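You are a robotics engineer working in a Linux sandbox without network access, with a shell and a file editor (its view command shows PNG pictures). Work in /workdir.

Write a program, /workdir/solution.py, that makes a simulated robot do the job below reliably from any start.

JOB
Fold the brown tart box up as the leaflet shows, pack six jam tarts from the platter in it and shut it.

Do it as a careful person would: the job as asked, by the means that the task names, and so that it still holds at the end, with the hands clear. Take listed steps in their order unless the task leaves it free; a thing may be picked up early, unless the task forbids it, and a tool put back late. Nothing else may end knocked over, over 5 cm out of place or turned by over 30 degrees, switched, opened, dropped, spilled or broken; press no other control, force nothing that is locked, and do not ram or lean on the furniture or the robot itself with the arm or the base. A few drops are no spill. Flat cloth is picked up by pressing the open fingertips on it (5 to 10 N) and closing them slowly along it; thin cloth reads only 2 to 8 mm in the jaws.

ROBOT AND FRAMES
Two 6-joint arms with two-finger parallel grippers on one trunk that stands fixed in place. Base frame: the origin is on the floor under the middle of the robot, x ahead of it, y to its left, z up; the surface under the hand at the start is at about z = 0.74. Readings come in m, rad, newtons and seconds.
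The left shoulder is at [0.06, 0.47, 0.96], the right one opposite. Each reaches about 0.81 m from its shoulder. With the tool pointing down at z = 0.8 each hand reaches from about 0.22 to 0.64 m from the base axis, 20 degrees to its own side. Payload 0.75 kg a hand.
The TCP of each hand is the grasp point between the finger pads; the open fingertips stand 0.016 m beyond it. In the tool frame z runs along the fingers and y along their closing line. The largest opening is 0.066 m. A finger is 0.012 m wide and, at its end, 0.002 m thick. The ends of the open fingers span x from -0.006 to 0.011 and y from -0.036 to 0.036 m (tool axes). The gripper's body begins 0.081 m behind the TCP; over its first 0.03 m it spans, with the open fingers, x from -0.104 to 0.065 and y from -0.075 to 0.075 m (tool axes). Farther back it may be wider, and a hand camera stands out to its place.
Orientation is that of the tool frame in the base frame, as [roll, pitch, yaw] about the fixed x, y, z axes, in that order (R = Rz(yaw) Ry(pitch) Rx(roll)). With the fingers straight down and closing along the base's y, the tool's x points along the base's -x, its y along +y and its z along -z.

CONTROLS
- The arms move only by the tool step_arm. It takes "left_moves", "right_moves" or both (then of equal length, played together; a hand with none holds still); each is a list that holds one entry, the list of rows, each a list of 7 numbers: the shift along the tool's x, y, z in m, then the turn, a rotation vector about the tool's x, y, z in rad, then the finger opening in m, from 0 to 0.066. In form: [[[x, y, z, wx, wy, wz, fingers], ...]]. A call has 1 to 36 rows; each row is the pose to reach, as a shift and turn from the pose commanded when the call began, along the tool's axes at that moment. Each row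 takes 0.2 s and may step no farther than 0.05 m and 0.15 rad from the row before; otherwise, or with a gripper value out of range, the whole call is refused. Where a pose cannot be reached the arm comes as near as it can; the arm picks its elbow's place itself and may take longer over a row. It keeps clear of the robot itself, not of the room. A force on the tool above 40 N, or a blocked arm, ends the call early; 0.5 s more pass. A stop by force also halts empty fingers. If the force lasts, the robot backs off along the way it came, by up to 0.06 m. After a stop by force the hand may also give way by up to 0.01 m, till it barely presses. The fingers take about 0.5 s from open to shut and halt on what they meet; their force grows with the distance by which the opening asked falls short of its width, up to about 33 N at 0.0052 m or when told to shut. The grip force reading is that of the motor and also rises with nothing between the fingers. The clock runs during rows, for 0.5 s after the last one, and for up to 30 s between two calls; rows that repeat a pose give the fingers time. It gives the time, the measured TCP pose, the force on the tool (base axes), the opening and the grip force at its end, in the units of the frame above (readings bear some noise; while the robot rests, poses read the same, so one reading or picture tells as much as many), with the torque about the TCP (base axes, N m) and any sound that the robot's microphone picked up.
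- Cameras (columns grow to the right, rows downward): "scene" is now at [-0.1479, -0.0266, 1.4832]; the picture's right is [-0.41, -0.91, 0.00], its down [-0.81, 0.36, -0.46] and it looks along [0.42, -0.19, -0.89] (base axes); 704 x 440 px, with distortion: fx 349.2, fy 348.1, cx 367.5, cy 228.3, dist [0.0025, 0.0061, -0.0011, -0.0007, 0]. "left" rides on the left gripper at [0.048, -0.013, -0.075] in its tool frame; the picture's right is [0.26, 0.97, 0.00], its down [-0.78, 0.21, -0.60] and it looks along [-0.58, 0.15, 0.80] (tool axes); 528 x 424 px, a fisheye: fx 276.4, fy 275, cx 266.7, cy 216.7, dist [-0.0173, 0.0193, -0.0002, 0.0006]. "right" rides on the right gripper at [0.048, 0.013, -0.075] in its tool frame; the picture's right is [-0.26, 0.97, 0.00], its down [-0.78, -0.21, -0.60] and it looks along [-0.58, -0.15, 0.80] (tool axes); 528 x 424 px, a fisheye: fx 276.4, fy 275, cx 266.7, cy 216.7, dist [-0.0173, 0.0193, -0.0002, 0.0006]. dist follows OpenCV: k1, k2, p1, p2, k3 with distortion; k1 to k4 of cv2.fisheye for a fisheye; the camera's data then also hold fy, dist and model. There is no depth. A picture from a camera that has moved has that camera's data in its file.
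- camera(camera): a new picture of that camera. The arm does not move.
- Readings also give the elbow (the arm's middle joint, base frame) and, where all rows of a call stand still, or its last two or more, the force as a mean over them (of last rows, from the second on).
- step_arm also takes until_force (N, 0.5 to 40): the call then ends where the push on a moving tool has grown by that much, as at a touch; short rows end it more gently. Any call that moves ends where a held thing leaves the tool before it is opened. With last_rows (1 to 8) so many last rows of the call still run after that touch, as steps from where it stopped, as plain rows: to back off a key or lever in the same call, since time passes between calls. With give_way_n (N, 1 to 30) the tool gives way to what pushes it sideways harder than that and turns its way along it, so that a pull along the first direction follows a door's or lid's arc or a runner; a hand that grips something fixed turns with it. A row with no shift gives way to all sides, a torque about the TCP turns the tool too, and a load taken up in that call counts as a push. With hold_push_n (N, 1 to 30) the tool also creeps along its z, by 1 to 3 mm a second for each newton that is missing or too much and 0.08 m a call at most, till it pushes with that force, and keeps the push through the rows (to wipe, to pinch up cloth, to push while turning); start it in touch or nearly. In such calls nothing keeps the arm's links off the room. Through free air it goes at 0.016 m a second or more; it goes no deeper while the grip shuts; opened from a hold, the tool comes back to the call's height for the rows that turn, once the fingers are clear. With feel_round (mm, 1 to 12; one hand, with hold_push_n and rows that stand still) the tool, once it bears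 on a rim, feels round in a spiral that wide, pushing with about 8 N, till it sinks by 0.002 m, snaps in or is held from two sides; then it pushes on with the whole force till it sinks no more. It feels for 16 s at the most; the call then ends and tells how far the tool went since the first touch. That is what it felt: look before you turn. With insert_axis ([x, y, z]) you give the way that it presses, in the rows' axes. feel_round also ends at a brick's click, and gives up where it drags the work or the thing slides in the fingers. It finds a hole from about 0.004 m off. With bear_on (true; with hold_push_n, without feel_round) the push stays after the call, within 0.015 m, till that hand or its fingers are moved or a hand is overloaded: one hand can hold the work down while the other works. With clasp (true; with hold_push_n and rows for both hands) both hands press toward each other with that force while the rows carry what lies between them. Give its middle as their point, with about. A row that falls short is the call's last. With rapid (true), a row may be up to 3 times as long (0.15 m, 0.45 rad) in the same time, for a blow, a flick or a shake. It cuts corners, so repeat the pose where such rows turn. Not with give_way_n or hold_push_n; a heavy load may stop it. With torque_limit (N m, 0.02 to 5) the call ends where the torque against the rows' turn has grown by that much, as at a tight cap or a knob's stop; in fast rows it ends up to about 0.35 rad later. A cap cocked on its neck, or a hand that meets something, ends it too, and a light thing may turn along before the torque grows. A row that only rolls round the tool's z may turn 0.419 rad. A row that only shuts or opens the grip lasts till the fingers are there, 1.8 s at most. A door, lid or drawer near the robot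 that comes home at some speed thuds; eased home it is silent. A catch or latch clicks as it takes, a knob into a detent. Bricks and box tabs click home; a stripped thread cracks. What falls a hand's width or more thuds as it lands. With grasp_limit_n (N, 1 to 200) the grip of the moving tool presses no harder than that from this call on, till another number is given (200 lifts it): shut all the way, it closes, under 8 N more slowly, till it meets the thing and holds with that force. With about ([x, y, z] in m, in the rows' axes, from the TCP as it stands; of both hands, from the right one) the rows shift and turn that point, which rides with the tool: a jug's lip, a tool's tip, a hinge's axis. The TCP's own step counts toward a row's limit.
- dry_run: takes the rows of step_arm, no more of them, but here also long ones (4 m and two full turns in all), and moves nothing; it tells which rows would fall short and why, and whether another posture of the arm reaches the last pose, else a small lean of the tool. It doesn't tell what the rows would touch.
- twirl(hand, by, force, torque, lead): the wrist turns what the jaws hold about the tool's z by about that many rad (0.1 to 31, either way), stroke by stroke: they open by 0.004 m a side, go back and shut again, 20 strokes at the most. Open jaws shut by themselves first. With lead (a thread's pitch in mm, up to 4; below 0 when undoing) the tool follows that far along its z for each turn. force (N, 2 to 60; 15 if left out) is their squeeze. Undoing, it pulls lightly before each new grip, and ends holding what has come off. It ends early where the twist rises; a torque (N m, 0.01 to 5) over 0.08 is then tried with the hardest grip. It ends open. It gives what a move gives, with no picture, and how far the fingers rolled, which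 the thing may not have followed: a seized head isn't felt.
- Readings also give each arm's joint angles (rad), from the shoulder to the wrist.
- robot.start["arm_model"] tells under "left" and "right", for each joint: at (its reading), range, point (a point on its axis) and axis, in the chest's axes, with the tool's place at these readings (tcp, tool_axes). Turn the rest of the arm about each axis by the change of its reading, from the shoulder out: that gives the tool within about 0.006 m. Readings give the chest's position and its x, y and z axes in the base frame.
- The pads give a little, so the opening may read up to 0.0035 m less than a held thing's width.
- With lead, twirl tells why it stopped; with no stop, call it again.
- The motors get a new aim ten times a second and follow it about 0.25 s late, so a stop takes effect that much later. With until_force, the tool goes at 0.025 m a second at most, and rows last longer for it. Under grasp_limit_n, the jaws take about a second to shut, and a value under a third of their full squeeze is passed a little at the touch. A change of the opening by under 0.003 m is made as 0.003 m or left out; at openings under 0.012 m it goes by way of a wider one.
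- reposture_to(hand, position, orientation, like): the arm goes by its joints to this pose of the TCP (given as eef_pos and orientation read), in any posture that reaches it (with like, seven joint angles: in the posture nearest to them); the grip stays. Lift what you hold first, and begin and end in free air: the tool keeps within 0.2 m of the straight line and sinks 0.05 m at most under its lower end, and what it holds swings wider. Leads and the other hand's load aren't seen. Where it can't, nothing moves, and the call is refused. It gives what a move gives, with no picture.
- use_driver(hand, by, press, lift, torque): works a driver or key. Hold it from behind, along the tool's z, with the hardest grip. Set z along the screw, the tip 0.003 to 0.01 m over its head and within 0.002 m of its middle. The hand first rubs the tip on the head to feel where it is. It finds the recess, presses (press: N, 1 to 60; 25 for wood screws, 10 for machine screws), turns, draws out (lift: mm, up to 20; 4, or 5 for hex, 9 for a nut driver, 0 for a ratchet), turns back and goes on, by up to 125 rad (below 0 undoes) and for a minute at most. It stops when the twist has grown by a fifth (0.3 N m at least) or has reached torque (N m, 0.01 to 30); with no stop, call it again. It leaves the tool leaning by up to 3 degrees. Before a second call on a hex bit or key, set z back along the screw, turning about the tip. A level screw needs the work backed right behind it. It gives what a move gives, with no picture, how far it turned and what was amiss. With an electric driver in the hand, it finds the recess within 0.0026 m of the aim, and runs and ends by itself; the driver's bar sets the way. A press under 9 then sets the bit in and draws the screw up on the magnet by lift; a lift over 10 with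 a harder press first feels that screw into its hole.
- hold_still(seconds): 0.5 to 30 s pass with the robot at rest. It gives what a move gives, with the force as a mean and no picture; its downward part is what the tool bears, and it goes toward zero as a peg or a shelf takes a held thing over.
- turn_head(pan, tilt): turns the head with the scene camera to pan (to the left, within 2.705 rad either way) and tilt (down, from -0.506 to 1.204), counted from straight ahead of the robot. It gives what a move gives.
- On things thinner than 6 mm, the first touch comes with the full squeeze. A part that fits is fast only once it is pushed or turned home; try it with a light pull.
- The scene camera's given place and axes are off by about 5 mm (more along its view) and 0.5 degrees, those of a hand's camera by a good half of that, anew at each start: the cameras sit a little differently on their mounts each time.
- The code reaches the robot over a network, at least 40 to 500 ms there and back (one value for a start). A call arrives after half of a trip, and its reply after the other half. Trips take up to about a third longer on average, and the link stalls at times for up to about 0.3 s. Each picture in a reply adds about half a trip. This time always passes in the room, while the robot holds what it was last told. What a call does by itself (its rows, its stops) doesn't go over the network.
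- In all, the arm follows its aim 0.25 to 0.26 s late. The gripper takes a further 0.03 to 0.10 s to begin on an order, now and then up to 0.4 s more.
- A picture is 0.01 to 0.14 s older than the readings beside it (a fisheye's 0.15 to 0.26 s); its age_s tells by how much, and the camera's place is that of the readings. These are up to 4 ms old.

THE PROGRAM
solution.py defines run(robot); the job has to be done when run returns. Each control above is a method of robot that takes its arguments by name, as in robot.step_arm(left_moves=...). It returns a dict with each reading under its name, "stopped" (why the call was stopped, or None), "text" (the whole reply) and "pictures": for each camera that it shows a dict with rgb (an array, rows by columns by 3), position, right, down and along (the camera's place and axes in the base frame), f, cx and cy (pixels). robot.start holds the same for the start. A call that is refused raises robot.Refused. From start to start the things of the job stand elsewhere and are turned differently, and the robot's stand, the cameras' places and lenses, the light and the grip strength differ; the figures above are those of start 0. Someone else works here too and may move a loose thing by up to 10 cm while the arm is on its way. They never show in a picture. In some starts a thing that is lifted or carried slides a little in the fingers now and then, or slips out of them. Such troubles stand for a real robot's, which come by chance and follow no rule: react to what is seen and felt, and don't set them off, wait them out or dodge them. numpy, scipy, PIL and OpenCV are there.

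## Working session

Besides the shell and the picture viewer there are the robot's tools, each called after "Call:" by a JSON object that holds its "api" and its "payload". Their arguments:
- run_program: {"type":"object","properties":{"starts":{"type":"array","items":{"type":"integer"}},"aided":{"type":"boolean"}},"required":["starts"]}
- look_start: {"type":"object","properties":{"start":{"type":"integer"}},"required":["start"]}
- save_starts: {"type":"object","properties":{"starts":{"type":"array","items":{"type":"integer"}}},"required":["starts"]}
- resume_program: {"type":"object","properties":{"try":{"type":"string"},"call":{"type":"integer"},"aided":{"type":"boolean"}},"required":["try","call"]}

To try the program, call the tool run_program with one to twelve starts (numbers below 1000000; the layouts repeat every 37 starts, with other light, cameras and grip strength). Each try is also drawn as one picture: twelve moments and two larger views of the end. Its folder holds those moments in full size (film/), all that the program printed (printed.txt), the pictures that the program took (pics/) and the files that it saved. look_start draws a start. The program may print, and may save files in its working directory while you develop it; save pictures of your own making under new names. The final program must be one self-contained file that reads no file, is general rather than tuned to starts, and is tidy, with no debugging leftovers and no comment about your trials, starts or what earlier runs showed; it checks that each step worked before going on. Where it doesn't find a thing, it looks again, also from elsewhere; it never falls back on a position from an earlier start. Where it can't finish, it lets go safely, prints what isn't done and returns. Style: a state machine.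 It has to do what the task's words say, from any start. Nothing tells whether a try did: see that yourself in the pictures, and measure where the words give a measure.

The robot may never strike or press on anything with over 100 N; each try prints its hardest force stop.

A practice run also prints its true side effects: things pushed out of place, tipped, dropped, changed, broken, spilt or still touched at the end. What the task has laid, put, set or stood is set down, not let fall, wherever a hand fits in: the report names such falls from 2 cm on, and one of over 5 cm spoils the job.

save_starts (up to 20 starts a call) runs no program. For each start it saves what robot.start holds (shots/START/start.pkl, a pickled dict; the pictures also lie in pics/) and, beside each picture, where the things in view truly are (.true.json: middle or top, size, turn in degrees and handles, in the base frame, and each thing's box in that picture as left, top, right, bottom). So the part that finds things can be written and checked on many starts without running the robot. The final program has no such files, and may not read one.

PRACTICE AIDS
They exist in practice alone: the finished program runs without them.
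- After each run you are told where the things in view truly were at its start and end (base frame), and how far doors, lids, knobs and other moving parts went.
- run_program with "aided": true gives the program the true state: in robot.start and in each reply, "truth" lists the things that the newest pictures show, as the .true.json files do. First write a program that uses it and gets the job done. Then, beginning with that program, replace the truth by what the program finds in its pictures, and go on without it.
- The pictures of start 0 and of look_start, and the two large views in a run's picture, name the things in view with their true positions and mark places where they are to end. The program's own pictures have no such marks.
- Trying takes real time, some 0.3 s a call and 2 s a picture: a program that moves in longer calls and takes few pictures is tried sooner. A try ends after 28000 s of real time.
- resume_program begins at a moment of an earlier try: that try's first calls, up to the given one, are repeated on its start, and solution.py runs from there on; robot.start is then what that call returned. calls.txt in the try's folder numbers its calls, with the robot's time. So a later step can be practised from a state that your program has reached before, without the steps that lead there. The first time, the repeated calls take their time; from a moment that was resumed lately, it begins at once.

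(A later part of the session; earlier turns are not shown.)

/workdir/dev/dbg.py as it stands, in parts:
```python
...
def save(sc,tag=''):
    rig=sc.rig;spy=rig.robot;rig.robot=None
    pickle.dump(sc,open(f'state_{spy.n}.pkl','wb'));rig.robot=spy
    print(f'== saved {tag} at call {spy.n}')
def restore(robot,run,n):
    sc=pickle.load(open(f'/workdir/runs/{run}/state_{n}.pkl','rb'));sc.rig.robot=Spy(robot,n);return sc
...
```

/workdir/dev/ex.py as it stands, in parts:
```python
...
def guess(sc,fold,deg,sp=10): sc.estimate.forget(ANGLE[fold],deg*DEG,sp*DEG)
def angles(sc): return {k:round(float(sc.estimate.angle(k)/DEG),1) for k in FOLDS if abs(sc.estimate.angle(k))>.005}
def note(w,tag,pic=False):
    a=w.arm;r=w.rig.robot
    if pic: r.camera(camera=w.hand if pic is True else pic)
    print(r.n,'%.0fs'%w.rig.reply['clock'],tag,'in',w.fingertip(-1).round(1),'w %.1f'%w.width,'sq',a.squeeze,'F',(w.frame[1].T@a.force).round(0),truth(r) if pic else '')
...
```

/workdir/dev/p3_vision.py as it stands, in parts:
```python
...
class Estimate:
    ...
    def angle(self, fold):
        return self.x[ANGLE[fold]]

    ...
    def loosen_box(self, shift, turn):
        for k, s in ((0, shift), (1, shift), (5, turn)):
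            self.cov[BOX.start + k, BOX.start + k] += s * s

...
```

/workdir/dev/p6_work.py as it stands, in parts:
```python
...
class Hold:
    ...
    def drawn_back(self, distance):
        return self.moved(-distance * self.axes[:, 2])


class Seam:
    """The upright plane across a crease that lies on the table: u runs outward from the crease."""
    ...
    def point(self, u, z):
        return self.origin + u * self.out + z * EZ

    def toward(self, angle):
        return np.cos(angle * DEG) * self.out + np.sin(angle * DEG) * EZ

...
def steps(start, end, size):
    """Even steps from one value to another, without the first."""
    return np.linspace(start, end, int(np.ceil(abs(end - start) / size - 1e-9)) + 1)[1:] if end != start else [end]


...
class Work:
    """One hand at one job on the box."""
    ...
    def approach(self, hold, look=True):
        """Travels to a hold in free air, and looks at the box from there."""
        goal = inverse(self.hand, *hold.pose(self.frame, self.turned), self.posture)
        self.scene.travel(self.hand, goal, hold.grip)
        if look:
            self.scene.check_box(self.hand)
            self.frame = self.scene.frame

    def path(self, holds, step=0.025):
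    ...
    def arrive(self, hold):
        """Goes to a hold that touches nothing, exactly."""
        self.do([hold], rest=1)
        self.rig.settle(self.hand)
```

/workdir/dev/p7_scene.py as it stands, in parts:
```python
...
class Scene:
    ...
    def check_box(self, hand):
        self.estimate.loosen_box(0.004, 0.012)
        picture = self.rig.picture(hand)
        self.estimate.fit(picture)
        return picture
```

```bash
cd /workdir/dev; cat lib.py dbg.py ex.py ops.py
```

```text
import glob,pickle,json,sys,os
for _f in sorted(glob.glob('/workdir/dev/p[0-9]*_*.py')): exec(compile(open(_f).read(),_f,'exec'))
np.set_printoptions(precision=2,suppress=True,linewidth=200)
def rpy(o): return Rotation.from_euler('xyz',o).as_matrix()
def overlay(pic,s=2):
    im=cv2.resize(pic.rgb,None,fx=s,fy=s,interpolation=cv2.INTER_CUBIC)
    if hasattr(pic,'edges'):
        for u,m in zip(pic.edges['pixels'],pic.matched): cv2.circle(im,tuple(int(round(a)) for a in (u+.5)*s-.5),1,(0,0,255) if m else (255,0,0),-1)
    return im
def grid(ims,cols,out='/tmp/m.png'):
    h=max(i.shape[0] for i in ims);w=max(i.shape[1] for i in ims);W=np.zeros((h*((len(ims)+cols-1)//cols),w*cols,3),np.uint8)
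    for k,i in enumerate(ims): W[h*(k//cols):h*(k//cols)+i.shape[0],w*(k%cols):w*(k%cols)+i.shape[1]]=i
    cv2.imwrite(out,W[...,::-1])
from lib import *
import time
class Spy:
    """Wraps the robot: counts calls, keeps truth."""
    def __init__(s,robot,n=0): s._r=robot;s.n=n;s.start=robot.start;s.Refused=robot.Refused;s.truth={};s.note(robot.start)
    def note(s,r):
        for t in r.get('truth') or []: s.truth[t['name'].replace('brown tart box ','')]=t
        s.fresh=[t['name'].replace('brown tart box ','') for t in r.get('truth') or []]
    def __getattr__(s,k):
        f=getattr(s._r,k)
        def g(**a):
            r=f(**a);s.n+=1;s.note(r)
            ex=[l for l in r['text'].split('\n') if any(w in l for w in('sound','click','thud','stopped','reach','heard'))]
            if ex: print('   !',s.n,k,ex)
            return r
        return g
TN={'left side':'far side','right side':'near side','left front ear':'far front ear','right front ear':'near front ear','left back ear':'far back ear','right back ear':'near back ear','front wall':'front','wall top':'top','inner wall':'inner','back wall':'back','lid':'lid','lid flap':'flap','left lid wing':'far wing','right lid wing':'near wing'}
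def truth(spy):
    s=' '.join(f"{TN[k]}={spy.truth[k]['now']:.1f}" for k in spy.fresh if k in TN and abs(spy.truth[k]['now'])>.25)
    if 'brown tart box' in spy.fresh: b=spy.truth['brown tart box'];s+=f" box={b['centre'][:2]} {wrap(b['yaw']-180,360)} tilt {b['tilt']}"
    return s
def save(sc,tag=''):
    rig=sc.rig;spy=rig.robot;rig.robot=None
    pickle.dump(sc,open(f'state_{spy.n}.pkl','wb'));rig.robot=spy
    print(f'== saved {tag} at call {spy.n}')
def restore(robot,run,n):
    sc=pickle.load(open(f'/workdir/runs/{run}/state_{n}.pkl','rb'));sc.rig.robot=Spy(robot,n);return sc
def keep(rig,pic,tag):
    cv2.imwrite(f'o{rig.robot.n:03d}_{tag}.png',overlay(pic)[...,::-1])
def why(hand,holds,frame,blocks,other=None):
    for turned in (1,-1):
        poses=[h.pose(frame,turned) for h in holds]
        reach=max(np.linalg.norm(p-WRIST_TO_TCP*r[:,2]-shoulder(hand)) for p,r in poses)
        poses=poses[:1]+[pose for a,b in zip(poses,poses[1:]) for pose in line(a,b,.06,.18)]
        for q in wrist_postures(inverse(hand,*poses[0])):
            P=[];qq=q
            for p in poses: qq=inverse(hand,*p,qq);P.append(qq)
            P=np.array(P);m=np.minimum(P-JOINT_MIN,JOINT_MAX-P).min(0)
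            print(hand,turned,'reach %.3f'%reach,'q4 %.2f..%.2f'%(P[:,4].min(),P[:,4].max()),'margin',m,'gaps',np.array([clearance(hand,P,max(h.width for h in holds),[b]).min() for b in blocks])/MM,'' if other is None else 'other %.0f'%(clearance(hand,P,.06,[Block((0,0,-9),np.eye(3),(1,1,1))],other).min()/MM))
def load(run,n): return pickle.load(open(f'/workdir/runs/{run}/state_{n}.pkl','rb'))
from dbg import *
def cam_pose(hand,eye,target,up):
    s=-SIDE[hand];v=unit([-0.2,-0.15*s,0.9]);d=unit(target-eye)
    A=tool_axes(v,EY);B=tool_axes(d,up);R=B@A.T
    return eye-R@np.array([.048,.013*s,-.075]),R
HOME={h:inverse(h,np.array([.33,.45*SIDE[h],1.05]),DOWN) for h in HANDS}
def calibrate(sc,h,views):
    rig=sc.rig;e=rig.estimate;a=rig.arms[h]
    for eye,tg,tw in views:
        P,R=cam_pose(h,e.origin+e.axes@eye,e.origin+e.axes@tg,rot_z(tw)@EY)
        sc.travel(h,inverse(h,P,R));p=rig.picture(h);nf=e.fit_fingers(p,a.width);sh=e.fit(p)
        print(nf,round(sh,2),len(p.matched),e.x[OFFSETS[h]]/DEG,e.x[MOUNT[h]][:3]/MM,e.origin/MM,round(e.yaw/DEG,2))
RV=(((0,-.1,.3),(0,-.08,0),0),((-.1,.08,.2),(0,.06,0),.6),((.08,-.0,.17),(0,.04,0),-.6),((-.05,-.25,.2),(0,-.2,0),1.3))
LV=(((0,.28,.24),(0,.08,0),0),((-.06,.22,.2),(0,.1,0),.7),((-.07,.27,.17),(0,.1,0),-.5))
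def begin(robot):
    rig=Rig(Spy(robot));sc=Scene(rig);e=rig.estimate
    for h in HANDS: rig.reposture(h,HOME[h])
    p=rig.picture('scene');s,xy,yaw=find_flat_blank(p);e.put_box(xy,yaw,.012,.04);print(s,e.fit(p))
    t=rig.robot.truth['platter'];sc.things['platter']=Block([*t['centre'][:2],.755],rot_z(t['yaw']*DEG),(.085,.135,.02))
    return sc
def guess(sc,fold,deg,sp=10): sc.estimate.forget(ANGLE[fold],deg*DEG,sp*DEG)
def angles(sc): return {k:round(float(sc.estimate.angle(k)/DEG),1) for k in FOLDS if abs(sc.estimate.angle(k))>.005}
def note(w,tag,pic=False):
    a=w.arm;r=w.rig.robot
    if pic: r.camera(camera=w.hand if pic is True else pic)
    print(r.n,'%.0fs'%w.rig.reply['clock'],tag,'in',w.fingertip(-1).round(1),'w %.1f'%w.width,'sq',a.squeeze,'F',(w.frame[1].T@a.force).round(0),truth(r) if pic else '')
_cb=Scene.check_box
def _check(self,hand):
    p=_cb(self,hand);keep(self.rig,p,'loc');self.last=None
    print('   look',self.rig.robot.n,'%.2f'%(p.matched.mean() if hasattr(p,'matched') else -1),self.estimate.origin[:2]/MM,round(self.estimate.yaw/DEG,1),angles(self),'|',truth(self.rig.robot));return p
Scene.check_box=_check
from ex import *
def pinch_outline(seam,length,inset,most):
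    width=min(66,length+inset+5)
    return [seam.hold(-inset,z,lean,width) for z,lean in ((70,0),(3.5,-3),(3.5,most/2),(3.5,most))]
def pinch(sc,seam,length,angle,inset,most,squeeze,gap=1.2,late=5):
    w=Work(sc,'right',pinch_outline(seam,length,inset,most))
    span=inset+length*np.cos(angle*DEG)+1.5*np.sin(angle*DEG);wide=min(66,span+5);lean=(gap-3)/wide/DEG
    def pinned(lean,width,grip=None,push=PIN,z=3.5): return seam.hold(-inset,z,lean,width,grip=grip,push=push)
    w.approach(pinned(0,wide,push=0,z=70));w.arrive(pinned(lean,wide,push=0,z=7))
    w.do([pinned(lean,wide,push=0,z=4)]+[pinned(lean,wide)]*3+[pinned(lean,span,span-8)]*6,squeeze);note(w,'grip span %.1f'%span)
    held=w.width
    ok=w.do([pinned(a,held-max(a,0)*.08,held-11) for a in steps(lean,24,3.5)],squeeze);note(w,'24',True);held=w.width;lean=24
    if ok:
        ok=w.do([pinned(a,held-(a-24)*.15,held-12) for a in steps(24,most,4)],late,rest=1);note(w,'top',True);held=w.width;lean=most
    if ok:
        inset=-(w.fingertip(-1)-seam.origin)@seam.out
        w.do([pinned(a,held,held-9) for a in steps(most,most-20,6)],late);lean=most-20
    w.do([pinned(lean,held+3,push=PIN/2),pinned(lean,held+6,push=0,z=6),pinned(lean,min(66,held+12),push=0,z=15),pinned(lean,min(66,held+12),push=0,z=65)],late,rest=1)
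def lift_ear(sc,s):
    n='far' if s>0 else 'near'
    pinch(sc,Seam(s*114,-EAR_Y,-EY),51.4,0,8,38,5);guess(sc,n+' back ear',18,6);sc.check_box('right')
def fold_over(sc,seam,length,angle,most):
    wide=length*np.cos(angle*DEG)+14
    w=Work(sc,'right',[seam.hold(-3,70,0,wide),seam.hold(-3,5,0,wide),seam.on_flap(115,20,3),seam.on_flap(most,15,3)])
    w.approach(seam.hold(-3,70,0,wide));w.arrive(seam.hold(-3,5.5,0,wide))
    edge=length*np.cos(angle*DEG);depth=length*np.sin(angle*DEG)-4;r=length-depth-4
    w.do([seam.hold(-3+1.5*t,5.5+(r-5.5)*t*t,0,wide+(3-wide)*t,grip=max(0,wide+(-3-wide)*t)) for t in np.linspace(0,1,9)[1:]],rest=2);note(w,'clamp r %.1f'%r,True)
    r=w.fingertip()[2]-1.5-7
    w.do([seam.on_flap(a,r,3,grip=0) for a in steps(90,most-6,5)],rest=1);note(w,'most-6',True)
    w.do([seam.on_flap(a,r,3,grip=0) for a in steps(most-6,most,2)],rest=1);note(w,'most',True)
    w.do([seam.on_flap(a,r+5,3,grip=0) for a in steps(most,82,6.5)]+[seam.on_flap(82,r+5,22)]*3+[seam.on_flap(82,75,22)],rest=1)
def raise_side(sc,s):
    n='far' if s>0 else 'near';e=sc.estimate
    for k in range(3):
        ang=e.angle(n+' side')/DEG
        if ang>29: break
        if ang<8: pinch(sc,Seam(s*SIDE_X,-106,s*EX),41.6,ang,12,38,10)
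        else: pinch(sc,Seam(s*SIDE_X,-70,s*EX),43.5,ang,12,40,10)
        guess(sc,n+' side',ang+18,9);guess(sc,n+' back ear',e.angle(n+' back ear')/DEG,5);e.loosen_box(.006,.02);sc.check_box('right');save(sc)
    fold_over(sc,Seam(s*SIDE_X,-98,s*EX),43.5,e.angle(n+' side')/DEG,137)
    guess(sc,n+' side',80,5);guess(sc,n+' back ear',10,7);sc.estimate.loosen_box(.008,.03);sc.check_box('right')

def corner_hold(sx,sy,tip,lean,z=3.5,push=PIN,pin=(30,-30)):
    reach=np.array([-sx*(tip[0]-pin[0]),sy*(tip[1]-pin[1]),0.])
    return Seam(sx*(SIDE_X-pin[0]),sy*(EAR_Y+pin[1]),unit(reach)).hold(0,z,lean,min(66,np.linalg.norm(reach)),push=push)
SWEEP=[((-24,7),4),((-17,16),4),((-9,23),4),((0,27),4),((9,27),4),((17,23),5),((24,16),5),((29,8),6),((32,0),7),((34,-7),8),((35,-13),9),((35,-18),10),((34,-22),11)]
def sweep_ear(sc,sx,sy):
    n=('far' if sx>0 else 'near')+(' front ear' if sy>0 else ' back ear')
    H=[corner_hold(sx,sy,*s) for s in SWEEP]
    w=Work(sc,'right',[corner_hold(sx,sy,*SWEEP[0],z=80)]+H[::3])
    w.approach(corner_hold(sx,sy,*SWEEP[0],z=80,push=0));w.arrive(corner_hold(sx,sy,*SWEEP[0],z=8,push=0));note(w,'in',True)
    w.do([corner_hold(sx,sy,*SWEEP[0],z=4,push=0),H[0]]+H[:7]);note(w,'mid',True)
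    w.do(H[7:],rest=2);note(w,'end',True)
    last=((27,30),5)
    w.do([corner_hold(sx,sy,*s) for s in (((33,-10),9),((31,4),7),((29,18),6),last)]+[corner_hold(sx,sy,*last,push=PIN/2),corner_hold(sx,sy,*last,z=6,push=0),corner_hold(sx,sy,*last,z=80,push=0)],rest=1)
    guess(sc,n,68,8);sc.estimate.loosen_box(.005,.02);sc.check_box('right')

def pin_hold(y=-25,lean=0,z=3.5,push=PIN,x=0,width=60):
    return Hold((x,y,z),rot(lean*DEG*EX)@-EZ,EX,width,push=push)
def drag(sc,xy,yaw):
    e=sc.estimate;f=sc.frame;shift=np.r_[(np.array(xy)-e.origin[:2]),0]@f[1]/MM;turn=wrap(yaw-e.yaw)
    n=int(max(np.linalg.norm(shift)/15,abs(turn)/.06))+1
    H=[pin_hold(0).swung((0,0,0),turn*t*EZ).moved(shift*t) for t in np.linspace(0,1,n+1)]
    w=Work(sc,'right',[H[0].moved(80*EZ),H[0],H[-1]])
    w.approach(H[0].moved(80*EZ).pushing(0),look=False)
    w.do([H[0].moved(8*EZ).pushing(0),H[0].moved(1*EZ).pushing(0),H[0]]+[h.pushing(np.r_[unit(shift)[:2]*7,-21]) for h in H+H[-1:]]+[H[-1].pushing(PIN/2),H[-1].moved(5*EZ).pushing(0),H[-1].moved(110*EZ).pushing(0)],rest=2)
    e.put_box(xy,yaw,.008,.03);sc.check_box('right')
def side_hold(sc,s,y,lean,width,r=17,**o):
    a=sc.estimate.angle(('far' if s>0 else 'near')+' side');up=np.cos(a)*s*EX+np.sin(a)*EZ
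    return Hold(np.array([s*SIDE_X,y,1.5])+r*up,-(np.cos(lean*DEG)*up+np.sin(lean*DEG)*EY),cross(up,EY),width,**o)
def pitch(sc,s,end,most,push=16,lean=-15):
    y=end*76;piv=(0,FRONT_Y if end>0 else BACK_Y,1.5)
    shut=side_hold(sc,s,y,end*lean,3,grip=0);op=side_hold(sc,s,y,end*lean,24)
    def at(a): return shut.swung(piv,-end*a*DEG*EX).pushing(push*min(1,a/15))
    w=Work(sc,'right',[op.drawn_back(70),op,at(most/2),at(most)])
    w.approach(op.drawn_back(70));w.do([op]+[shut]*4,rest=1);note(w,'grip',True)
    w.do([at(a) for a in steps(0,most/2,5)],rest=1);note(w,'half','scene')
    w.do([at(a) for a in steps(most/2,most,5)],rest=1);note(w,'most','scene')
    w.do([at(a) for a in steps(most,0,6)]+[op]*3+[op.drawn_back(70)],rest=2)
    guess(sc,'front' if end>0 else 'back',25,10);sc.estimate.loosen_box(.008,.03);sc.check_box('right')

def roll_hold(u,z,out,width,grip=None,x=-40,side=15,push=0):
    """The left hand's inner pad end at u beyond the front crease."""
    along=-unit(np.array([-np.tan(side*DEG),np.tan(out*DEG),1]))
    return Hold((x,FRONT_Y+u,z+1.5),along,rot(-out*DEG*EX)@EY,width,finger=-1,grip=grip,push=push)
def table(rows,size=12):
    rows=np.array(rows,float);out=[rows[0]]
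    for a,b in zip(rows,rows[1:]):
        n=int(np.ceil(np.hypot(*(b-a)[:2])/size));out+=[a+(b-a)*k/n for k in range(1,n+1)]
    return out
RAISE=[(82,45,20,0),(64,48,20,0),(26,70,18,8),(-7,72,14,24)]
ROLL=[(-7,72,14,24),(-28,58,10,36),(-32,41,6,42),(-27,26,6,34),(-18,17,6,23)]
def pin_floor(sc):
    pin=pin_hold(-45,12,x=-15,z=4)
    r=Work(sc,'right',[pin.moved(80*EZ),pin])
    r.approach(pin.moved(70*EZ).pushing(0),look=False)
    r.do([pin.moved(8*EZ).pushing(0),pin.moved(EZ).pushing(0),pin,pin,pin],rest=1);note(r,'pin');return r,pin
def unpin(r,pin): r.do([pin.pushing(PIN/2),pin.moved(5*EZ).pushing(0),pin.moved(110*EZ).pushing(0)],rest=1)
def roll_front(sc):
    e=sc.estimate;rig=sc.rig
    r,pin=pin_floor(sc)
    w=Work(sc,'left',[roll_hold(95,110,20,0)]+[roll_hold(*k) for k in RAISE+ROLL])
    w.approach(roll_hold(95,110,20,0));w.arrive(roll_hold(*RAISE[0]));note(w,'start',True)
    w.do([roll_hold(*k) for k in table(RAISE)],rest=1);note(w,'raised',True)
    T=table(ROLL,8)
    w.do([roll_hold(*k) for k in T[:5]],rest=1);note(w,'over',True)
    w.do([roll_hold(*k) for k in T[5:8]],rest=1);note(w,'level',True)
    w.do([roll_hold(*k) for k in T[8:]],rest=1);note(w,'down',True)
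    w.do([roll_hold(-12,15,6,16,10)]+[roll_hold(-8.3,14,6,9.8,0)]*4,rest=1);note(w,'squeeze',True)
    w.do([roll_hold(-8.3,14,a,9.8,0) for a in (3,0)],rest=1);note(w,'lean',True)
    w.do([roll_hold(-20,14,6,30)]*3+[roll_hold(-20,110,6,30)],rest=2)
    for k in ('front','top','inner'): guess(sc,k,90,3)
    note(w,'free',True);unpin(r,pin);note(w,'scene','scene');save(sc)

def press_over(sc,seam,length,most,hand='right'):
    inset=length-3
    tip=seam.toward(most)*(.66*length)+1.5*seam.toward(most-90)+inset*seam.out-1.5*EZ
    w1=np.linalg.norm(tip);l1=np.arctan2(tip[2],tip@seam.out)/DEG;w0=min(66,inset+25);wm=inset*1.22
    def pinned(lean,width,grip=None,push=PIN,z=3.5): return seam.hold(-inset,z,lean,width,grip=grip,push=push)
    w=Work(sc,hand,[pinned(0,w0,z=75),pinned(0,w0),pinned(l1,wm),pinned(l1,w1)])
    w.approach(pinned(0,w0,push=0,z=75),look=False);w.arrive(pinned(0,w0,push=0,z=8))
    lean_in=[pinned(l1*t,w0+(wm-w0)*t) for t in np.linspace(0,1,7)]
    w.do([pinned(0,w0,push=0,z=4),lean_in[0]]+lean_in);note(w,'leant',True)
    w.do([pinned(l1,a,a-1.5) for a in steps(wm,w1,4)],rest=2);note(w,'pressed %.1f %.1f'%(l1,w1),True)
    w.do([pinned(l1,a) for a in steps(w1,wm,8)]+lean_in[::-1]+[pinned(0,w0,push=PIN/2),pinned(0,w0,push=0,z=6),pinned(0,w0,push=0,z=90)],rest=2)

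def chain_hold(t1,t2,t3,out,force,rho=33,lead=0,x=-53,width=None,grip=None):
    d=lambda a: np.array([np.cos(a*DEG),np.sin(a*DEG)])
    tot=t1+t2+t3;P=43*d(t1)+6.8*d(t1+t2)+rho*d(tot)+(1.5+lead)*d(tot-90)
    P[0]+=3*np.clip((180-tot)/50,0,1)
    if width is None: width=np.clip(6-P[0],0,66)
    n=d(tot+90)*force
    return roll_hold(P[0],P[1],out,width,grip,x=x,push=np.array([0,n[0],n[1]]))
def blend(rows,size=9):
    rows=np.array(rows,float);out=[rows[0]]
    for a,b in zip(rows,rows[1:]):
        n=int(np.ceil(abs((b-a)[:3].sum())/size));out+=[a+(b-a)*k/n for k in range(1,n+1)]
    return out
def roll2(sc):
    e=sc.estimate;rig=sc.rig
    r,pin=pin_floor(sc)
    t=[e.angle(k)/DEG for k in ('front','top','inner')]
    K=[(*t,16,0),(72,42,5,14,2),(85,52,8,12,4),(88,70,12,9,7),(90,75,30,6,10),(90,80,55,6,10),(90,85,75,6,8)]
    first=chain_hold(*K[0],lead=10)
    w=Work(sc,'left',[first.moved(50*EZ)]+[chain_hold(*k) for k in K])
    w.approach(first.moved(50*EZ));w.arrive(first);note(w,'start',True)
    w.do([chain_hold(*k) for k in blend(K[:3])],rest=1);note(w,'145',True)
    for i in (2,3,4,5):
        w.do([chain_hold(*k) for k in blend(K[i:i+2])],rest=1);note(w,'%d'%sum(K[i+1][:3]),True)
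    w.do([roll_hold(-12,13,6,16,10,x=-53)]+[roll_hold(-8.3,12,6,9.8,0,x=-53)]*4,rest=1);note(w,'squeeze',True)
    w.do([roll_hold(-8.3,12,a,9.8,0,x=-53) for a in (3,0)],rest=1);note(w,'lean',True)
    w.do([roll_hold(-20,14,6,30,x=-53)]*3+[roll_hold(-20,110,6,30,x=-53)],rest=2)
    for k in ('front','top','inner'): guess(sc,k,90,3)
    note(w,'free',True);unpin(r,pin);note(w,'scene','scene');save(sc)
```

```bash
cd /workdir/dev; cat p3_vision.py
```

```text
# ---------------------------------------------------------------- pictures

class Picture:
    """One picture with its lens, and the maps that edges are looked for in."""

    def __init__(self, camera, data, joints=None, tool=None):
        self.camera, self.joints = camera, joints
        self.rgb = np.asarray(data["rgb"])
        self.focal = np.array([data["f"], data["fy"]])
        self.centre = np.array([data["cx"], data["cy"]])
        self.dist = np.asarray(data["dist"], float)
        self.fisheye = data["model"] == "fisheye"
        self.eye = np.asarray(data["position"], float)
        u, _, vt = np.linalg.svd(np.column_stack([data["right"], data["down"], data["along"]]))
        self.axes = u @ vt
        if tool is None:
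            self.mount = (self.eye, self.axes)
        else:
            self.mount = (tool[1].T @ (self.eye - tool[0]), tool[1].T @ self.axes)
        smooth = cv2.GaussianBlur(self.rgb.astype(np.float32), (0, 0), 0.7) + 6
        self.light = np.log(smooth[..., :2].mean(2))
        self.warmth = np.log(smooth[..., 0] / smooth[..., 1])
        dark = (smooth.max(2) < 0.42 * np.percentile(smooth.max(2), 85)).astype(np.uint8)
        dark = cv2.morphologyEx(dark, cv2.MORPH_OPEN, np.ones((5, 5), np.uint8))
        self.clear = 1.0 - cv2.dilate(dark, np.ones((5, 5), np.uint8))

    def project(self, points):
        c = (np.asarray(points, float) - self.eye) @ self.axes
        d = self.dist
        if self.fisheye:
            r = np.hypot(c[..., 0], c[..., 1]) + 1e-12
            angle = np.minimum(np.arctan2(r, c[..., 2]), 1.6)
            a2 = angle ** 2
            xy = c[..., :2] * (angle * (1 + a2 * (d[0] + a2 * (d[1] + a2 * (d[2] + a2 * d[3])))) / r)[..., None]
        else:
            x, y = np.moveaxis(c[..., :2] / np.maximum(c[..., 2:], 1e-3), -1, 0)
            r2 = x * x + y * y
            k = 1 + r2 * (d[0] + r2 * (d[1] + r2 * d[4]))
            xy = np.stack([x * k + 2 * d[2] * x * y + d[3] * (r2 + 2 * x * x),
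                           y * k + d[2] * (r2 + 2 * y * y) + 2 * d[3] * x * y], -1)
        return xy * self.focal + self.centre

    def rays(self, pixels):
        matrix = np.array([[self.focal[0], 0, self.centre[0]], [0, self.focal[1], self.centre[1]], [0, 0, 1]])
        undistort = cv2.fisheye.undistortPoints if self.fisheye else cv2.undistortPoints
        flat = undistort(np.asarray(pixels, float).reshape(-1, 1, 2), matrix, self.dist).reshape(-1, 2)
        return unit(np.c_[flat, np.ones(len(flat))] @ self.axes.T)

    def plan_view(self, layer, xs, ys, z):
        """A map of the picture as seen from straight above; rows follow xs, columns ys."""
        grid = np.stack([*np.meshgrid(xs, ys, indexing="ij"), np.full((len(xs), len(ys)), z)], -1)
        pixels = self.project(grid).astype(np.float32)
        return cv2.remap(layer, pixels[..., 0], pixels[..., 1], cv2.INTER_LINEAR)


def read_map(layer, pixels):
    return map_coordinates(layer, [pixels[..., 1], pixels[..., 0]], order=1, cval=0.0)


def find_flat_blank(picture):
    """Place and turn of the flat blank, by matching its outline; and how well it matches."""
    step = 4 * MM
    xs, ys = np.arange(-0.1, 1.1, step), np.arange(-1.1, 0.8, step)
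    seen = picture.plan_view(picture.clear.astype(np.float32), xs, ys, TABLE_Z) > 0.99
    warmth = picture.plan_view(picture.warmth, xs, ys, TABLE_Z)
    light = picture.plan_view(picture.light, xs, ys, TABLE_Z)
    bench = seen & ((xs > 0.25) & (xs < 0.65))[:, None] & (abs(ys + 0.15) < 0.55)
    table_warmth = np.percentile(warmth[bench], 25)
    table = seen & (warmth < table_warmth + 0.12)
    card = seen & (abs(warmth - table_warmth - 0.32) < 0.17) & (light > np.median(light[table & bench]) - 0.25)
    evidence = (card.astype(np.float32) - table)
    best, size = (-np.inf, None, None), 104
    for yaw in np.arange(-180, 180, 3) * DEG:
        shape = np.zeros((2 * size + 1, 2 * size + 1), np.uint8)
        for panel in PANELS.values():
            corners = (panel.outline @ rot_z(yaw)[:2, :2].T / step + size)[:, ::-1]
            cv2.fillPoly(shape, [np.round(corners * 8).astype(np.int32)], 1, shift=3)
        pattern = 2.0 * shape - cv2.dilate(shape, np.ones((11, 11), np.uint8))
        score = cv2.filter2D(evidence, -1, (pattern / abs(pattern).sum()).astype(np.float32),
                             borderType=cv2.BORDER_CONSTANT)
        i, j = np.unravel_index(score.argmax(), score.shape)
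        if score[i, j] > best[0]:
            best = (float(score[i, j]), np.array([xs[i], ys[j]]), yaw)
    return best


# ---------------------------------------------------------------- the estimate

SCENE = slice(0, 6)
OFFSETS = {"left": slice(6, 12), "right": slice(20, 26)}
FLEX = {"left": slice(12, 14), "right": slice(26, 28)}
MOUNT = {"left": slice(14, 20), "right": slice(28, 34)}
BOX = slice(34, 40)
ANGLE = {name: 40 + i for i, name in enumerate(FOLDS)}
STATES = 40 + len(FOLDS)
# The outline of a finger's end as the hand's camera sees it: tool x and z, in the plane of its pad.
FINGER_BESIDE_CAMERA = np.array([(19.2, -11.5), (9.3, 16.2), (-1.0, 16.3), (-2.4, 2.8)]) * MM
FINGER_ACROSS = np.array([(14.6, -1.3), (9.3, 16.2), (-1.0, 16.3), (-3.7, 4.1)]) * MM


class Estimate:
    """A Kalman filter over the cameras' and joints' errors, the box's pose and its folds."""

    def __init__(self):
        self.x = np.zeros(STATES)
        spread = np.full(STATES, 1e-4)
        spread[SCENE] = [6 * MM] * 3 + [0.6 * DEG] * 3
        for hand in HANDS:
            spread[OFFSETS[hand]] = np.array([1.5, 1, 1, 4, 2, 2]) * DEG
            spread[FLEX[hand]] = 0.05 * DEG
            self.x[FLEX[hand]] = np.array([0.01, -0.12]) * DEG
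            spread[MOUNT[hand]] = [2.5 * MM] * 3 + [0.3 * DEG] * 3
        self.cov = np.diag(spread ** 2)
        self.x[BOX][2] = TABLE_Z + HALF_CARD

    # -- the arms and cameras

    def joint_error(self, hand, q):
        error = self.x[OFFSETS[hand]].copy()
        error[1:3] += self.x[FLEX[hand]] * gravity_torque(hand, q)[1:3]
        return error

    def true_joints(self, hand, reading):
        return reading + self.joint_error(hand, reading)

    def reading_for(self, hand, q):
        return q - self.joint_error(hand, q - self.x[OFFSETS[hand]])

    def place_camera(self, picture, jitter=np.zeros(6)):
        """Sets the picture's true pose; returns how its shift and turn follow the states."""
        follow = np.zeros((6, STATES))
        eye, axes = picture.mount
        if picture.camera == "scene":
            eye, axes = eye + self.x[SCENE][:3], rot(self.x[SCENE][3:]) @ axes
            follow[:, SCENE] = np.eye(6)
        else:
            hand = picture.camera
            tcp, tool, points, joint_axes = chain(hand, self.true_joints(hand, picture.joints))
            mount = self.x[MOUNT[hand]]
            eye, axes = tcp + tool @ (eye + mount[:3]), tool @ rot(mount[3:]) @ axes
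            jacobian = np.r_[cross(joint_axes, eye - points).T, joint_axes.T]
            follow[:, OFFSETS[hand]] = jacobian
            follow[:, FLEX[hand]] = (jacobian * gravity_torque(hand, picture.joints))[:, 1:3]
            follow[:, MOUNT[hand]] = np.kron(np.eye(2), tool)
        picture.eye, picture.axes = eye + jitter[:3], rot(jitter[3:]) @ axes
        return follow

    def fit_fingers(self, picture, width):
        """Learns how a hand's camera sits from where it sees the fingertips."""
        hand, mount = picture.camera, MOUNT[picture.camera]
        found = 0
        for side, outline in ((-SIDE[hand], FINGER_BESIDE_CAMERA), (SIDE[hand], FINGER_ACROSS)):
            corners = np.insert(outline, 1, side * width / 2, axis=1)

            def seen(error):
                picture.eye, picture.axes = picture.mount[0] + error[:3], rot(error[3:]) @ picture.mount[1]
                return picture.project(corners)

            pixels = seen(self.x[mount])
            along = np.linspace(0.1, 0.9, 9)[:, None]
            points = np.concatenate([a + (b - a) * along for a, b in zip(pixels, pixels[1:])])
            normals = np.repeat(unit(np.diff(pixels, axis=0))[:, ::-1] * [1, -1], len(along), axis=0)
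            normals *= np.sign(((points - (pixels[0] + pixels[3]) / 2) * normals).sum(1))[:, None]
            shift, score = np.zeros(2), 0
            for reach, step, layer, most in ((28, 1, picture.light, 0.7), (1.5, 0.15, np.exp(picture.light), 255)):
                grid = shift + np.array(list(itertools.product(np.arange(-reach, reach + step / 2, step), repeat=2)))
                spots = points + grid[:, None]
                scores = np.clip(read_map(layer, spots + step ** 0.2 * 1.4 * normals)
                                 - read_map(layer, spots - step ** 0.2 * 1.4 * normals), 0, most).mean(1)
                shift, score = grid[scores.argmax()], score or scores.max()
            if score < 0.55:
                continue
            jacobian = np.zeros((2, STATES))
            jacobian[:, mount] = np.column_stack([(seen(self.x[mount] + 1e-5 * e) - pixels)[1:3].mean(0) / 1e-5
                                                  for e in np.eye(6)])
            gain = self.cov @ jacobian.T @ np.linalg.inv(jacobian @ self.cov @ jacobian.T + 0.7 ** 2 * np.eye(2))
            self.x += gain @ shift
            self.cov -= gain @ jacobian @ self.cov
            found += 1
        self.place_camera(picture)
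        return found

    # -- the box

    @property
    def origin(self):
        return self.x[BOX][:3].copy()

    @property
    def yaw(self):
        return self.x[BOX][5]

    @property
    def axes(self):
        return rot([*self.x[BOX][3:5], 0]) @ rot_z(self.yaw)

    def angle(self, fold):
        return self.x[ANGLE[fold]]

    def poses(self, **angles):
        return panel_poses(self.origin, self.axes, {name: self.angle(name) for name in FOLDS})

    def forget(self, index, value, spread):
        self.x[index] = value
        self.cov[index, :] = self.cov[:, index] = 0
        self.cov[index, index] = spread ** 2

    def put_box(self, xy, yaw, spread, turn_spread):
        for k, value, s in ((0, xy[0], spread), (1, xy[1], spread), (5, yaw, turn_spread)):
            self.forget(BOX.start + k, value, s)

    def loosen_box(self, shift, turn):
        for k, s in ((0, shift), (1, shift), (5, turn)):
            self.cov[BOX.start + k, BOX.start + k] += s * s

    # -- fitting the model to a picture

    def visible_edges(self, picture):
        """The model's cut-edge points that the picture should show."""
        poses = self.poses()
        turn = np.array([poses[name][0] for name in NAMES])[EDGE_PANEL]
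        shift = np.array([poses[name][1] for name in NAMES])[EDGE_PANEL]
        points = np.einsum("nij,nj->ni", turn, EDGE_POINT) + shift
        outward = np.einsum("nij,nj->ni", turn, EDGE_NORMAL)
        face = turn[:, :, 2] * np.sign(((picture.eye - points) * turn[:, :, 2]).sum(1))[:, None]
        points = points + face * HALF_CARD
        distance = np.linalg.norm(points - picture.eye, axis=1)
        pixels = picture.project(points)
        normal = unit(picture.project(points + cross(outward, face) * MM) - pixels)[:, ::-1] * [1, -1]
        scale = ((picture.project(points + outward * MM) - pixels) * normal).sum(1)
        normal *= np.sign(scale)[:, None]
        rim = ((picture.project(points - 2 * face * HALF_CARD) - pixels) * normal).sum(1)
        seen = (read_map(picture.clear, pixels) > 0.99) & (abs(scale) > 0.15 * picture.focal[0] * MM / distance)
        seen &= first_hit(poses, picture.eye, unit(points - picture.eye))[0] > distance - 2 * MM
        index = np.flatnonzero(seen)
        beyond = picture.rays(pixels[index] + normal[index] * (np.maximum(rim[index], 0) + 3)[:, None]) \
            if len(index) else np.zeros((0, 3))
        behind = first_hit(poses, picture.eye, beyond)[1]
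        return dict(index=index, points=points[index], pixels=pixels[index], normal=normal[index],
                    rim=rim[index], behind=behind, distance=distance[index])

    def edge_jacobian(self, picture, edges, follow):
        """How far each edge point moves along its normal, in pixels, per state and per jitter."""
        points, poses = edges["points"], self.poses()
        base = picture.project(points)
        slope = np.stack([((picture.project(points + 1e-5 * e) - base) * edges["normal"]).sum(1) / 1e-5
                          for e in np.eye(3)], 1)
        by_camera = -np.c_[slope, cross(points - picture.eye, slope)]
        jacobian = by_camera @ follow
        jacobian[:, BOX] = np.c_[slope, cross(points - self.origin, slope)]
        for i, name in enumerate(NAMES):
            rows = EDGE_PANEL[edges["index"]] == i
            while name != "floor":
                (r, t), panel = poses[name], PANELS[name]
                jacobian[rows, ANGLE[name]] = cross(points[rows] - t - r @ panel.pivot, slope[rows]) @ r @ panel.axis
                name = panel.parent
        return np.c_[jacobian, by_camera]

    @staticmethod
    def edge_strength(picture, edges, offsets):
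        """How much the picture looks like each edge point, at offsets along its normal."""
        normal = edges["normal"][:, None]
        pixels = edges["pixels"][:, None] + normal * offsets[..., None]

        def drop(layer, before, after):
            return read_map(layer, pixels - before * normal) - read_map(layer, pixels + after * normal)

        rim = np.clip(edges["rim"], 0, 12)[:, None, None]
        cooler = drop(picture.warmth, 1.2, 1.2 + rim)
        darker = drop(picture.light, 1.0, 1.0)
        over_table = np.where(edges["rim"][:, None] > 1.2, np.minimum(cooler, 0.8 * darker), cooler) / 0.2
        over_card = np.where(edges["rim"][:, None] > 0.8, darker, abs(darker)) / 0.3
        strength = np.where(edges["behind"][:, None] < 0, over_table, over_card)
        clear = np.minimum(read_map(picture.clear, pixels - 2 * normal), read_map(picture.clear, pixels + 2 * normal))
        return np.maximum(strength, 0) * (clear > 0.99)

    def fit(self, picture, least=0.5, rounds=8):
        """Updates the estimate from a picture that shows at least that share of the model's edges."""
        jitter_spread = np.array([0.5 * MM] * 3 + [0.15 * DEG] * 3) * (0.3 if picture.camera == "scene" else 1)
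        prior_x = np.r_[self.x, np.zeros(6)]
        prior = np.zeros((STATES + 6, STATES + 6))
        prior[:STATES, :STATES], prior[STATES:, STATES:] = self.cov, np.diag(jitter_spread ** 2)
        prior_information = np.linalg.inv(prior)
        x, cov, share = prior_x.copy(), prior, 0.0
        for k in range(rounds):
            follow = self.place_camera(picture, x[STATES:])
            edges = self.visible_edges(picture)
            if len(edges["index"]) < 12:
                break
            jacobian = self.edge_jacobian(picture, edges, follow)
            expected = np.sqrt(((jacobian @ prior) * jacobian).sum(1))
            window = np.clip(np.minimum(2.5 * expected, 60) * 0.55 ** k, 2.5, None)
            offsets = np.linspace(-1, 1, int(np.clip(4 * window.max(), 21, 161)))[None] * window[:, None]
            strength = self.edge_strength(picture, edges, offsets)
            best = (np.minimum(strength, 0.8) + 0.2 * strength - 0.3 * (offsets / window[:, None]) ** 2).argmax(1)
            rows = np.arange(len(best))
            found = (strength[rows, best] > 0.3) & (best > 0) & (best < offsets.shape[1] - 1)
            miss = offsets[rows, best]
            numbers = EDGE_NUMBER[edges["index"]]
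            noise = np.hypot(0.3, 0.3 * MM * picture.focal[0] / edges["distance"])
            weight = found / noise ** 2 / np.maximum(1, np.bincount(numbers, found)[numbers] / 4)
            step = np.zeros(len(x))
            for _ in range(4):
                robust = weight / (1 + ((miss - jacobian @ step) / (0.35 * window)) ** 2) ** 2
                information = prior_information + jacobian.T @ (jacobian * robust[:, None])
                step = np.linalg.solve(information, jacobian.T @ (robust * miss) + prior_information @ (prior_x - x))
            x, cov = x + step, np.linalg.inv(information)
            self.x = x[:STATES].copy()
            picture.matched = found & (abs(miss - jacobian @ step) < 1.5)
            picture.edges, share = edges, picture.matched.mean()
        if share < least:
            x, cov = prior_x, prior
        self.x = x[:STATES].copy()
        self.cov = (cov[:STATES, :STATES] + cov[:STATES, :STATES].T) / 2
        self.place_camera(picture, x[STATES:])
        return share
```

```bash
cd /workdir/runs/059_start3; ls . pics | head -80; cat printed.txt
```

```text
.:
calls.txt
film
film.png
o245_loc.png
pics
printed.txt
solution.py
state_265.pkl

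pics:
292_scene.json
292_scene.png
296_left.json
296_left.png
298_left.json
298_left.png
300_left.json
300_left.png
302_left.json
302_left.png
304_left.json
304_left.png
306_left.json
306_left.png
308_left.json
308_left.png
311_left.json
311_left.png
313_left.json
313_left.png
315_left.json
315_left.png
317_scene.json
317_scene.png
243 380s pin in [-46.5 -47.2   4.6] w 60.0 sq 0.0 F [-2. -4. 23.] 
   look 245 0.75 [ 410.64 -157.55] -4.1 {'front': 59.0, 'top': 35.7, 'inner': 0.7, 'far side': 75.3, 'far front ear': 79.0, 'far back ear': 66.3, 'near side': 72.9, 'near front ear': 77.8, 'near back ear': 62.2} | near back ear=61.8 inner=1.4 near side=73.2 far back ear=68.1 top=36.5 near front ear=78.8 far side=76.9 front=57.6 far front ear=79.5 box=[0.407, -0.16] -4.0 tilt 0
247 383s start in [-52.7 136.4  78. ] w 0.0 sq 25.6 F [ 1. -1.  1.] inner=1.4 top=36.5 near front ear=78.8 near back ear=61.8 front=57.6 near side=73.2 far back ear=68.1 far side=76.9 far front ear=79.5 box=[0.408, -0.16] -4.0 tilt 0
249 386s 145 in [-52.9  74.9  71.3] w 31.5 sq 0.0 F [-1.  6.  3.] inner=4.7 near front ear=102.4 top=50.2 front=88.3 near back ear=61.8 near side=71.9 far back ear=68.1 far side=75.6 box=[0.408, -0.16] -4.0 tilt 0
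251 388s 170 in [-53.   62.4  57.9] w 42.0 sq 0.1 F [-3.  7.  8.] near front ear=118.1 inner=11.8 top=61.5 front=93.5 near back ear=61.8 near side=78.4 far back ear=68.1 far side=80.6 box=[0.408, -0.16] -4.0 tilt 0
253 390s 195 in [-52.5  61.7  51. ] w 44.2 sq 0.1 F [-8. 12. 19.] near front ear=120.5 top=57.5 inner=29.8 front=93.0 near back ear=61.8 near side=82.4 far back ear=68.1 box=[0.408, -0.16] -4.0 tilt 0
255 392s 225 in [-52.4  62.3  48.3] w 39.5 sq 8.8 F [-6.  2. 28.] near front ear=120.5 inner=32.1 top=59.6 front=92.1 near back ear=61.8 near side=84.4 far back ear=68.1 far side=84.3 box=[0.408, -0.16] -4.0 tilt 0
257 394s 250 in [-52.1  69.   47.4] w 32.8 sq 24.5 F [-7.  2. 18.] near front ear=120.1 top=54.7 inner=41.3 front=91.8 near back ear=61.8 near side=85.7 far back ear=68.1 far side=84.9 box=[0.408, -0.16] -4.0 tilt 0
259 396s squeeze in [-52.2  73.1  47.1] w 28.8 sq 33.3 F [-5.  5. 16.] near front ear=119.7 top=52.2 inner=46.8 front=91.6 near back ear=61.8 near side=86.8 far back ear=68.1 far side=85.5 box=[0.408, -0.16] -4.0 tilt 0
261 398s lean in [-51.7  73.5  46.8] w 27.5 sq 32.2 F [-11.  14.  23.] near front ear=119.3 top=49.1 inner=52.5 front=91.5 near back ear=61.8 near side=87.8 far back ear=68.1 far side=86.0 box=[0.408, -0.161] -4.0 tilt 0
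263 401s free in [-51.1  82.6 114.8] w 30.2 sq 0.1 F [ 0. -1. -2.] inner=25.1 near back ear=61.8 near side=73.2 near front ear=78.8 top=36.6 far back ear=68.1 front=57.7 far side=77.7 box=[0.408, -0.161] -4.0 tilt 0
265 404s scene in [-50.4  82.7 115.8] w 30.2 sq 0.0 F [ 2. -1. -2.] inner=25.1 near front ear=78.8 top=36.6 front=57.7 near back ear=61.8 near side=73.2 far back ear=68.1 box=[0.408, -0.161] -4.0 tilt 0
== saved  at call 265
```

View /workdir/start0/pics/000_scene.png

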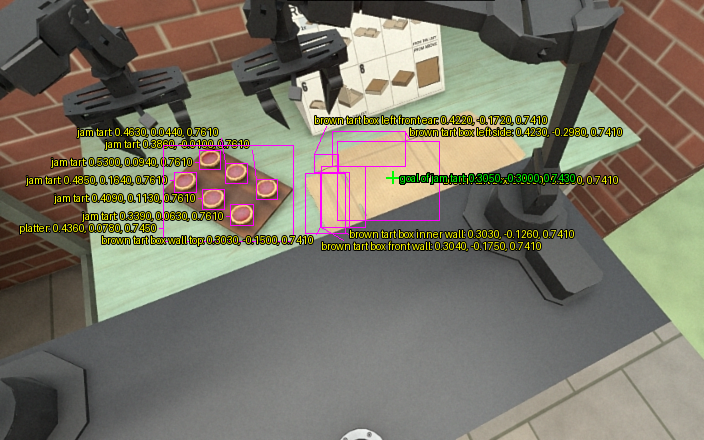

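```bash
cd /workdir/runs/059_start3; python3 -c "
import cv2,numpy as np
fs=['298_left','302_left','306_left','311_left','315_left','317_scene']
ims=[cv2.resize(cv2.imread('pics/%s.png'%f),(528,424)) for f in fs]
cv2.imwrite('/tmp/m.png',np.vstack([np.hstack(ims[:3]),np.hstack(ims[3:])]))"; ls film
```

```text
00_336s.png
01_355s.png
02_355s.png
03_375s.png
04_375s.png
05_376s.png
06_376s.png
07_397s.png
08_397s.png
09_404s.png
10_404s.png
11_404s.png
```

View /tmp/m.png

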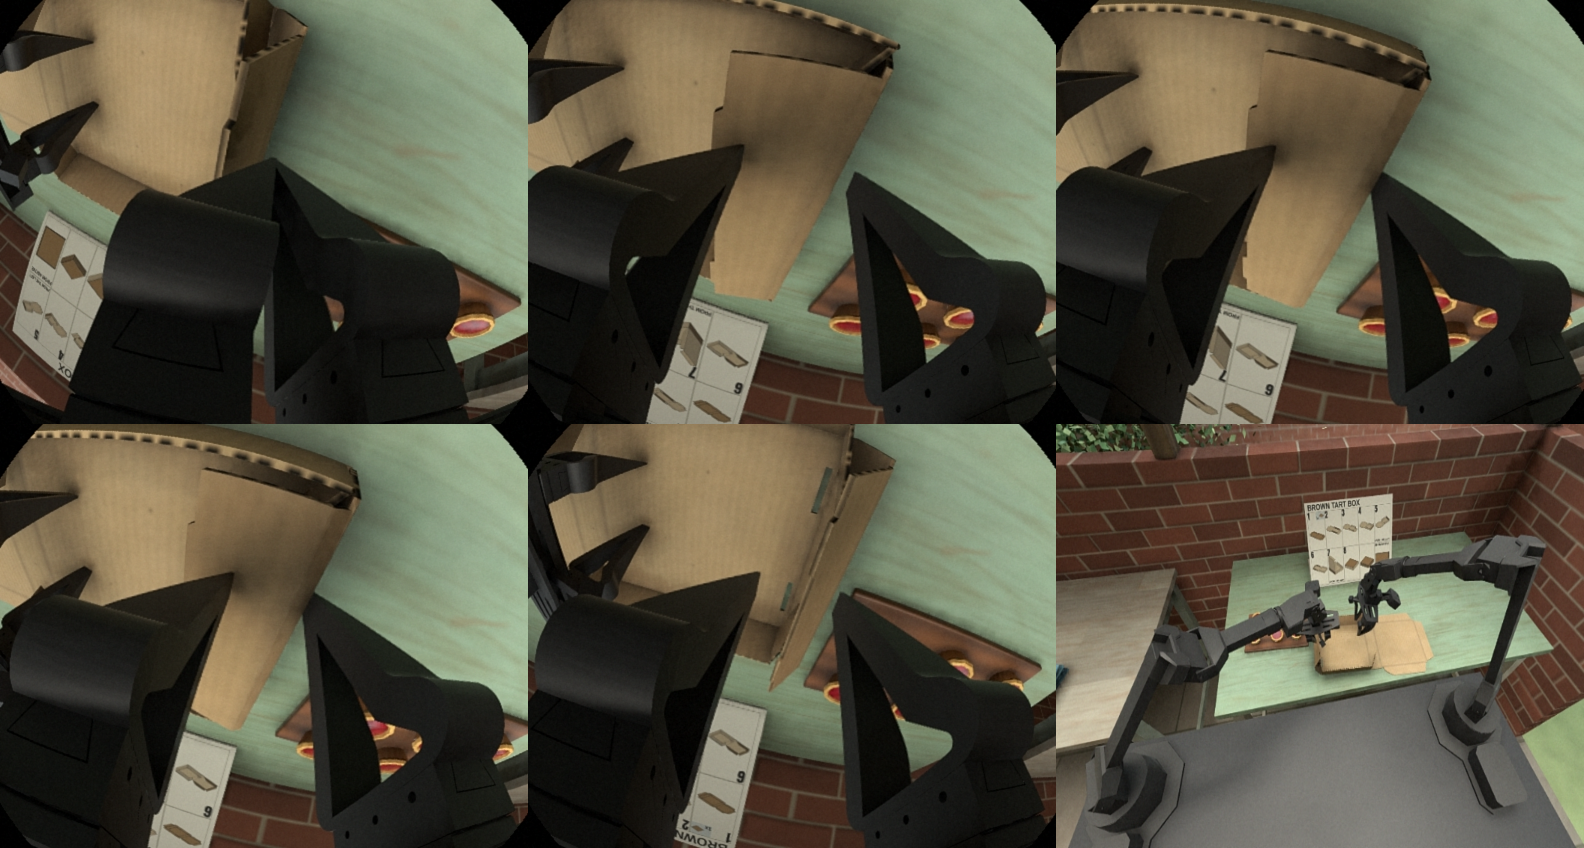

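```bash
cd /workdir; cat >> dev/ops.py <<'EOF'

def curl(sc,x=-15,out=20,most=143,low=3,hand='right'):
    f=sc.estimate.angle('front')/DEG;seam=Seam(x,FRONT_Y,EY);length=41.3
    c=seam.point(0,1.5)+49.8*seam.toward(f)
    tip=c+4*seam.toward(f)+3.5*seam.toward(f+90);rel=f+out
    wide=(length-4)*np.cos(rel*DEG)+5*np.sin(rel*DEG)+9
    def grip(angle,crease,r,width,**o): return Hold(crease+r*seam.toward(angle),-seam.toward(angle),seam.toward(angle-90),width,**o)
    first=Hold(tip,-seam.toward(90-out),seam.toward(-out),wide,finger=-1)
    r=length-(length-4)*np.sin(rel*DEG)-2
    down=seam.point(49.8,low-1.5)
    w=Work(sc,hand,[first.drawn_back(50),first,grip(90,c,r,3),grip(most,down,r,3)])
    w.approach(first.drawn_back(50));w.arrive(first);note(w,'start r %.1f'%r,True)
    end=c+r*seam.toward(90-out)
    w.do([Hold(tip+(end-1.5*seam.toward(-out)-tip)*t*t,-seam.toward(90-out),seam.toward(-out),wide+(3-wide)*t,finger=-1,grip=max(0,wide+(-3-wide)*t)) for t in np.linspace(0,1,8)[1:]],rest=2);note(w,'clamp',True)
    w.do([grip(90-out+(10+out)*t,c+(down-c)*t,r,3,grip=0,push=12*t) for t in np.linspace(0,1,7)[1:]],rest=1);note(w,'100',True)
    w.do([grip(a,down,r,3,grip=0,push=12) for a in steps(100,most,5)],rest=1);note(w,'most',True)
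    up=seam.point(46,14)
    w.do([grip(most+(105-most)*t,down+(up-down)*t*t,r,3,grip=0) for t in np.linspace(0,1,7)[1:]]+[grip(105,up,r,22)]*3+[grip(105,up,80,22)],rest=1)
    guess(sc,'front',15,5);guess(sc,'top',15,12);guess(sc,'inner',70,12);sc.estimate.loosen_box(.008,.03);sc.check_box(hand)
EOF
cat > solution.py <<'EOF'
import sys;sys.path.insert(0,'/workdir/dev')
from ops import *
def run(robot):
    sc=restore(robot,'052_start3',178)
    print(angles(sc))
    curl(sc);save(sc)
EOF
```

```text
(no output)
```

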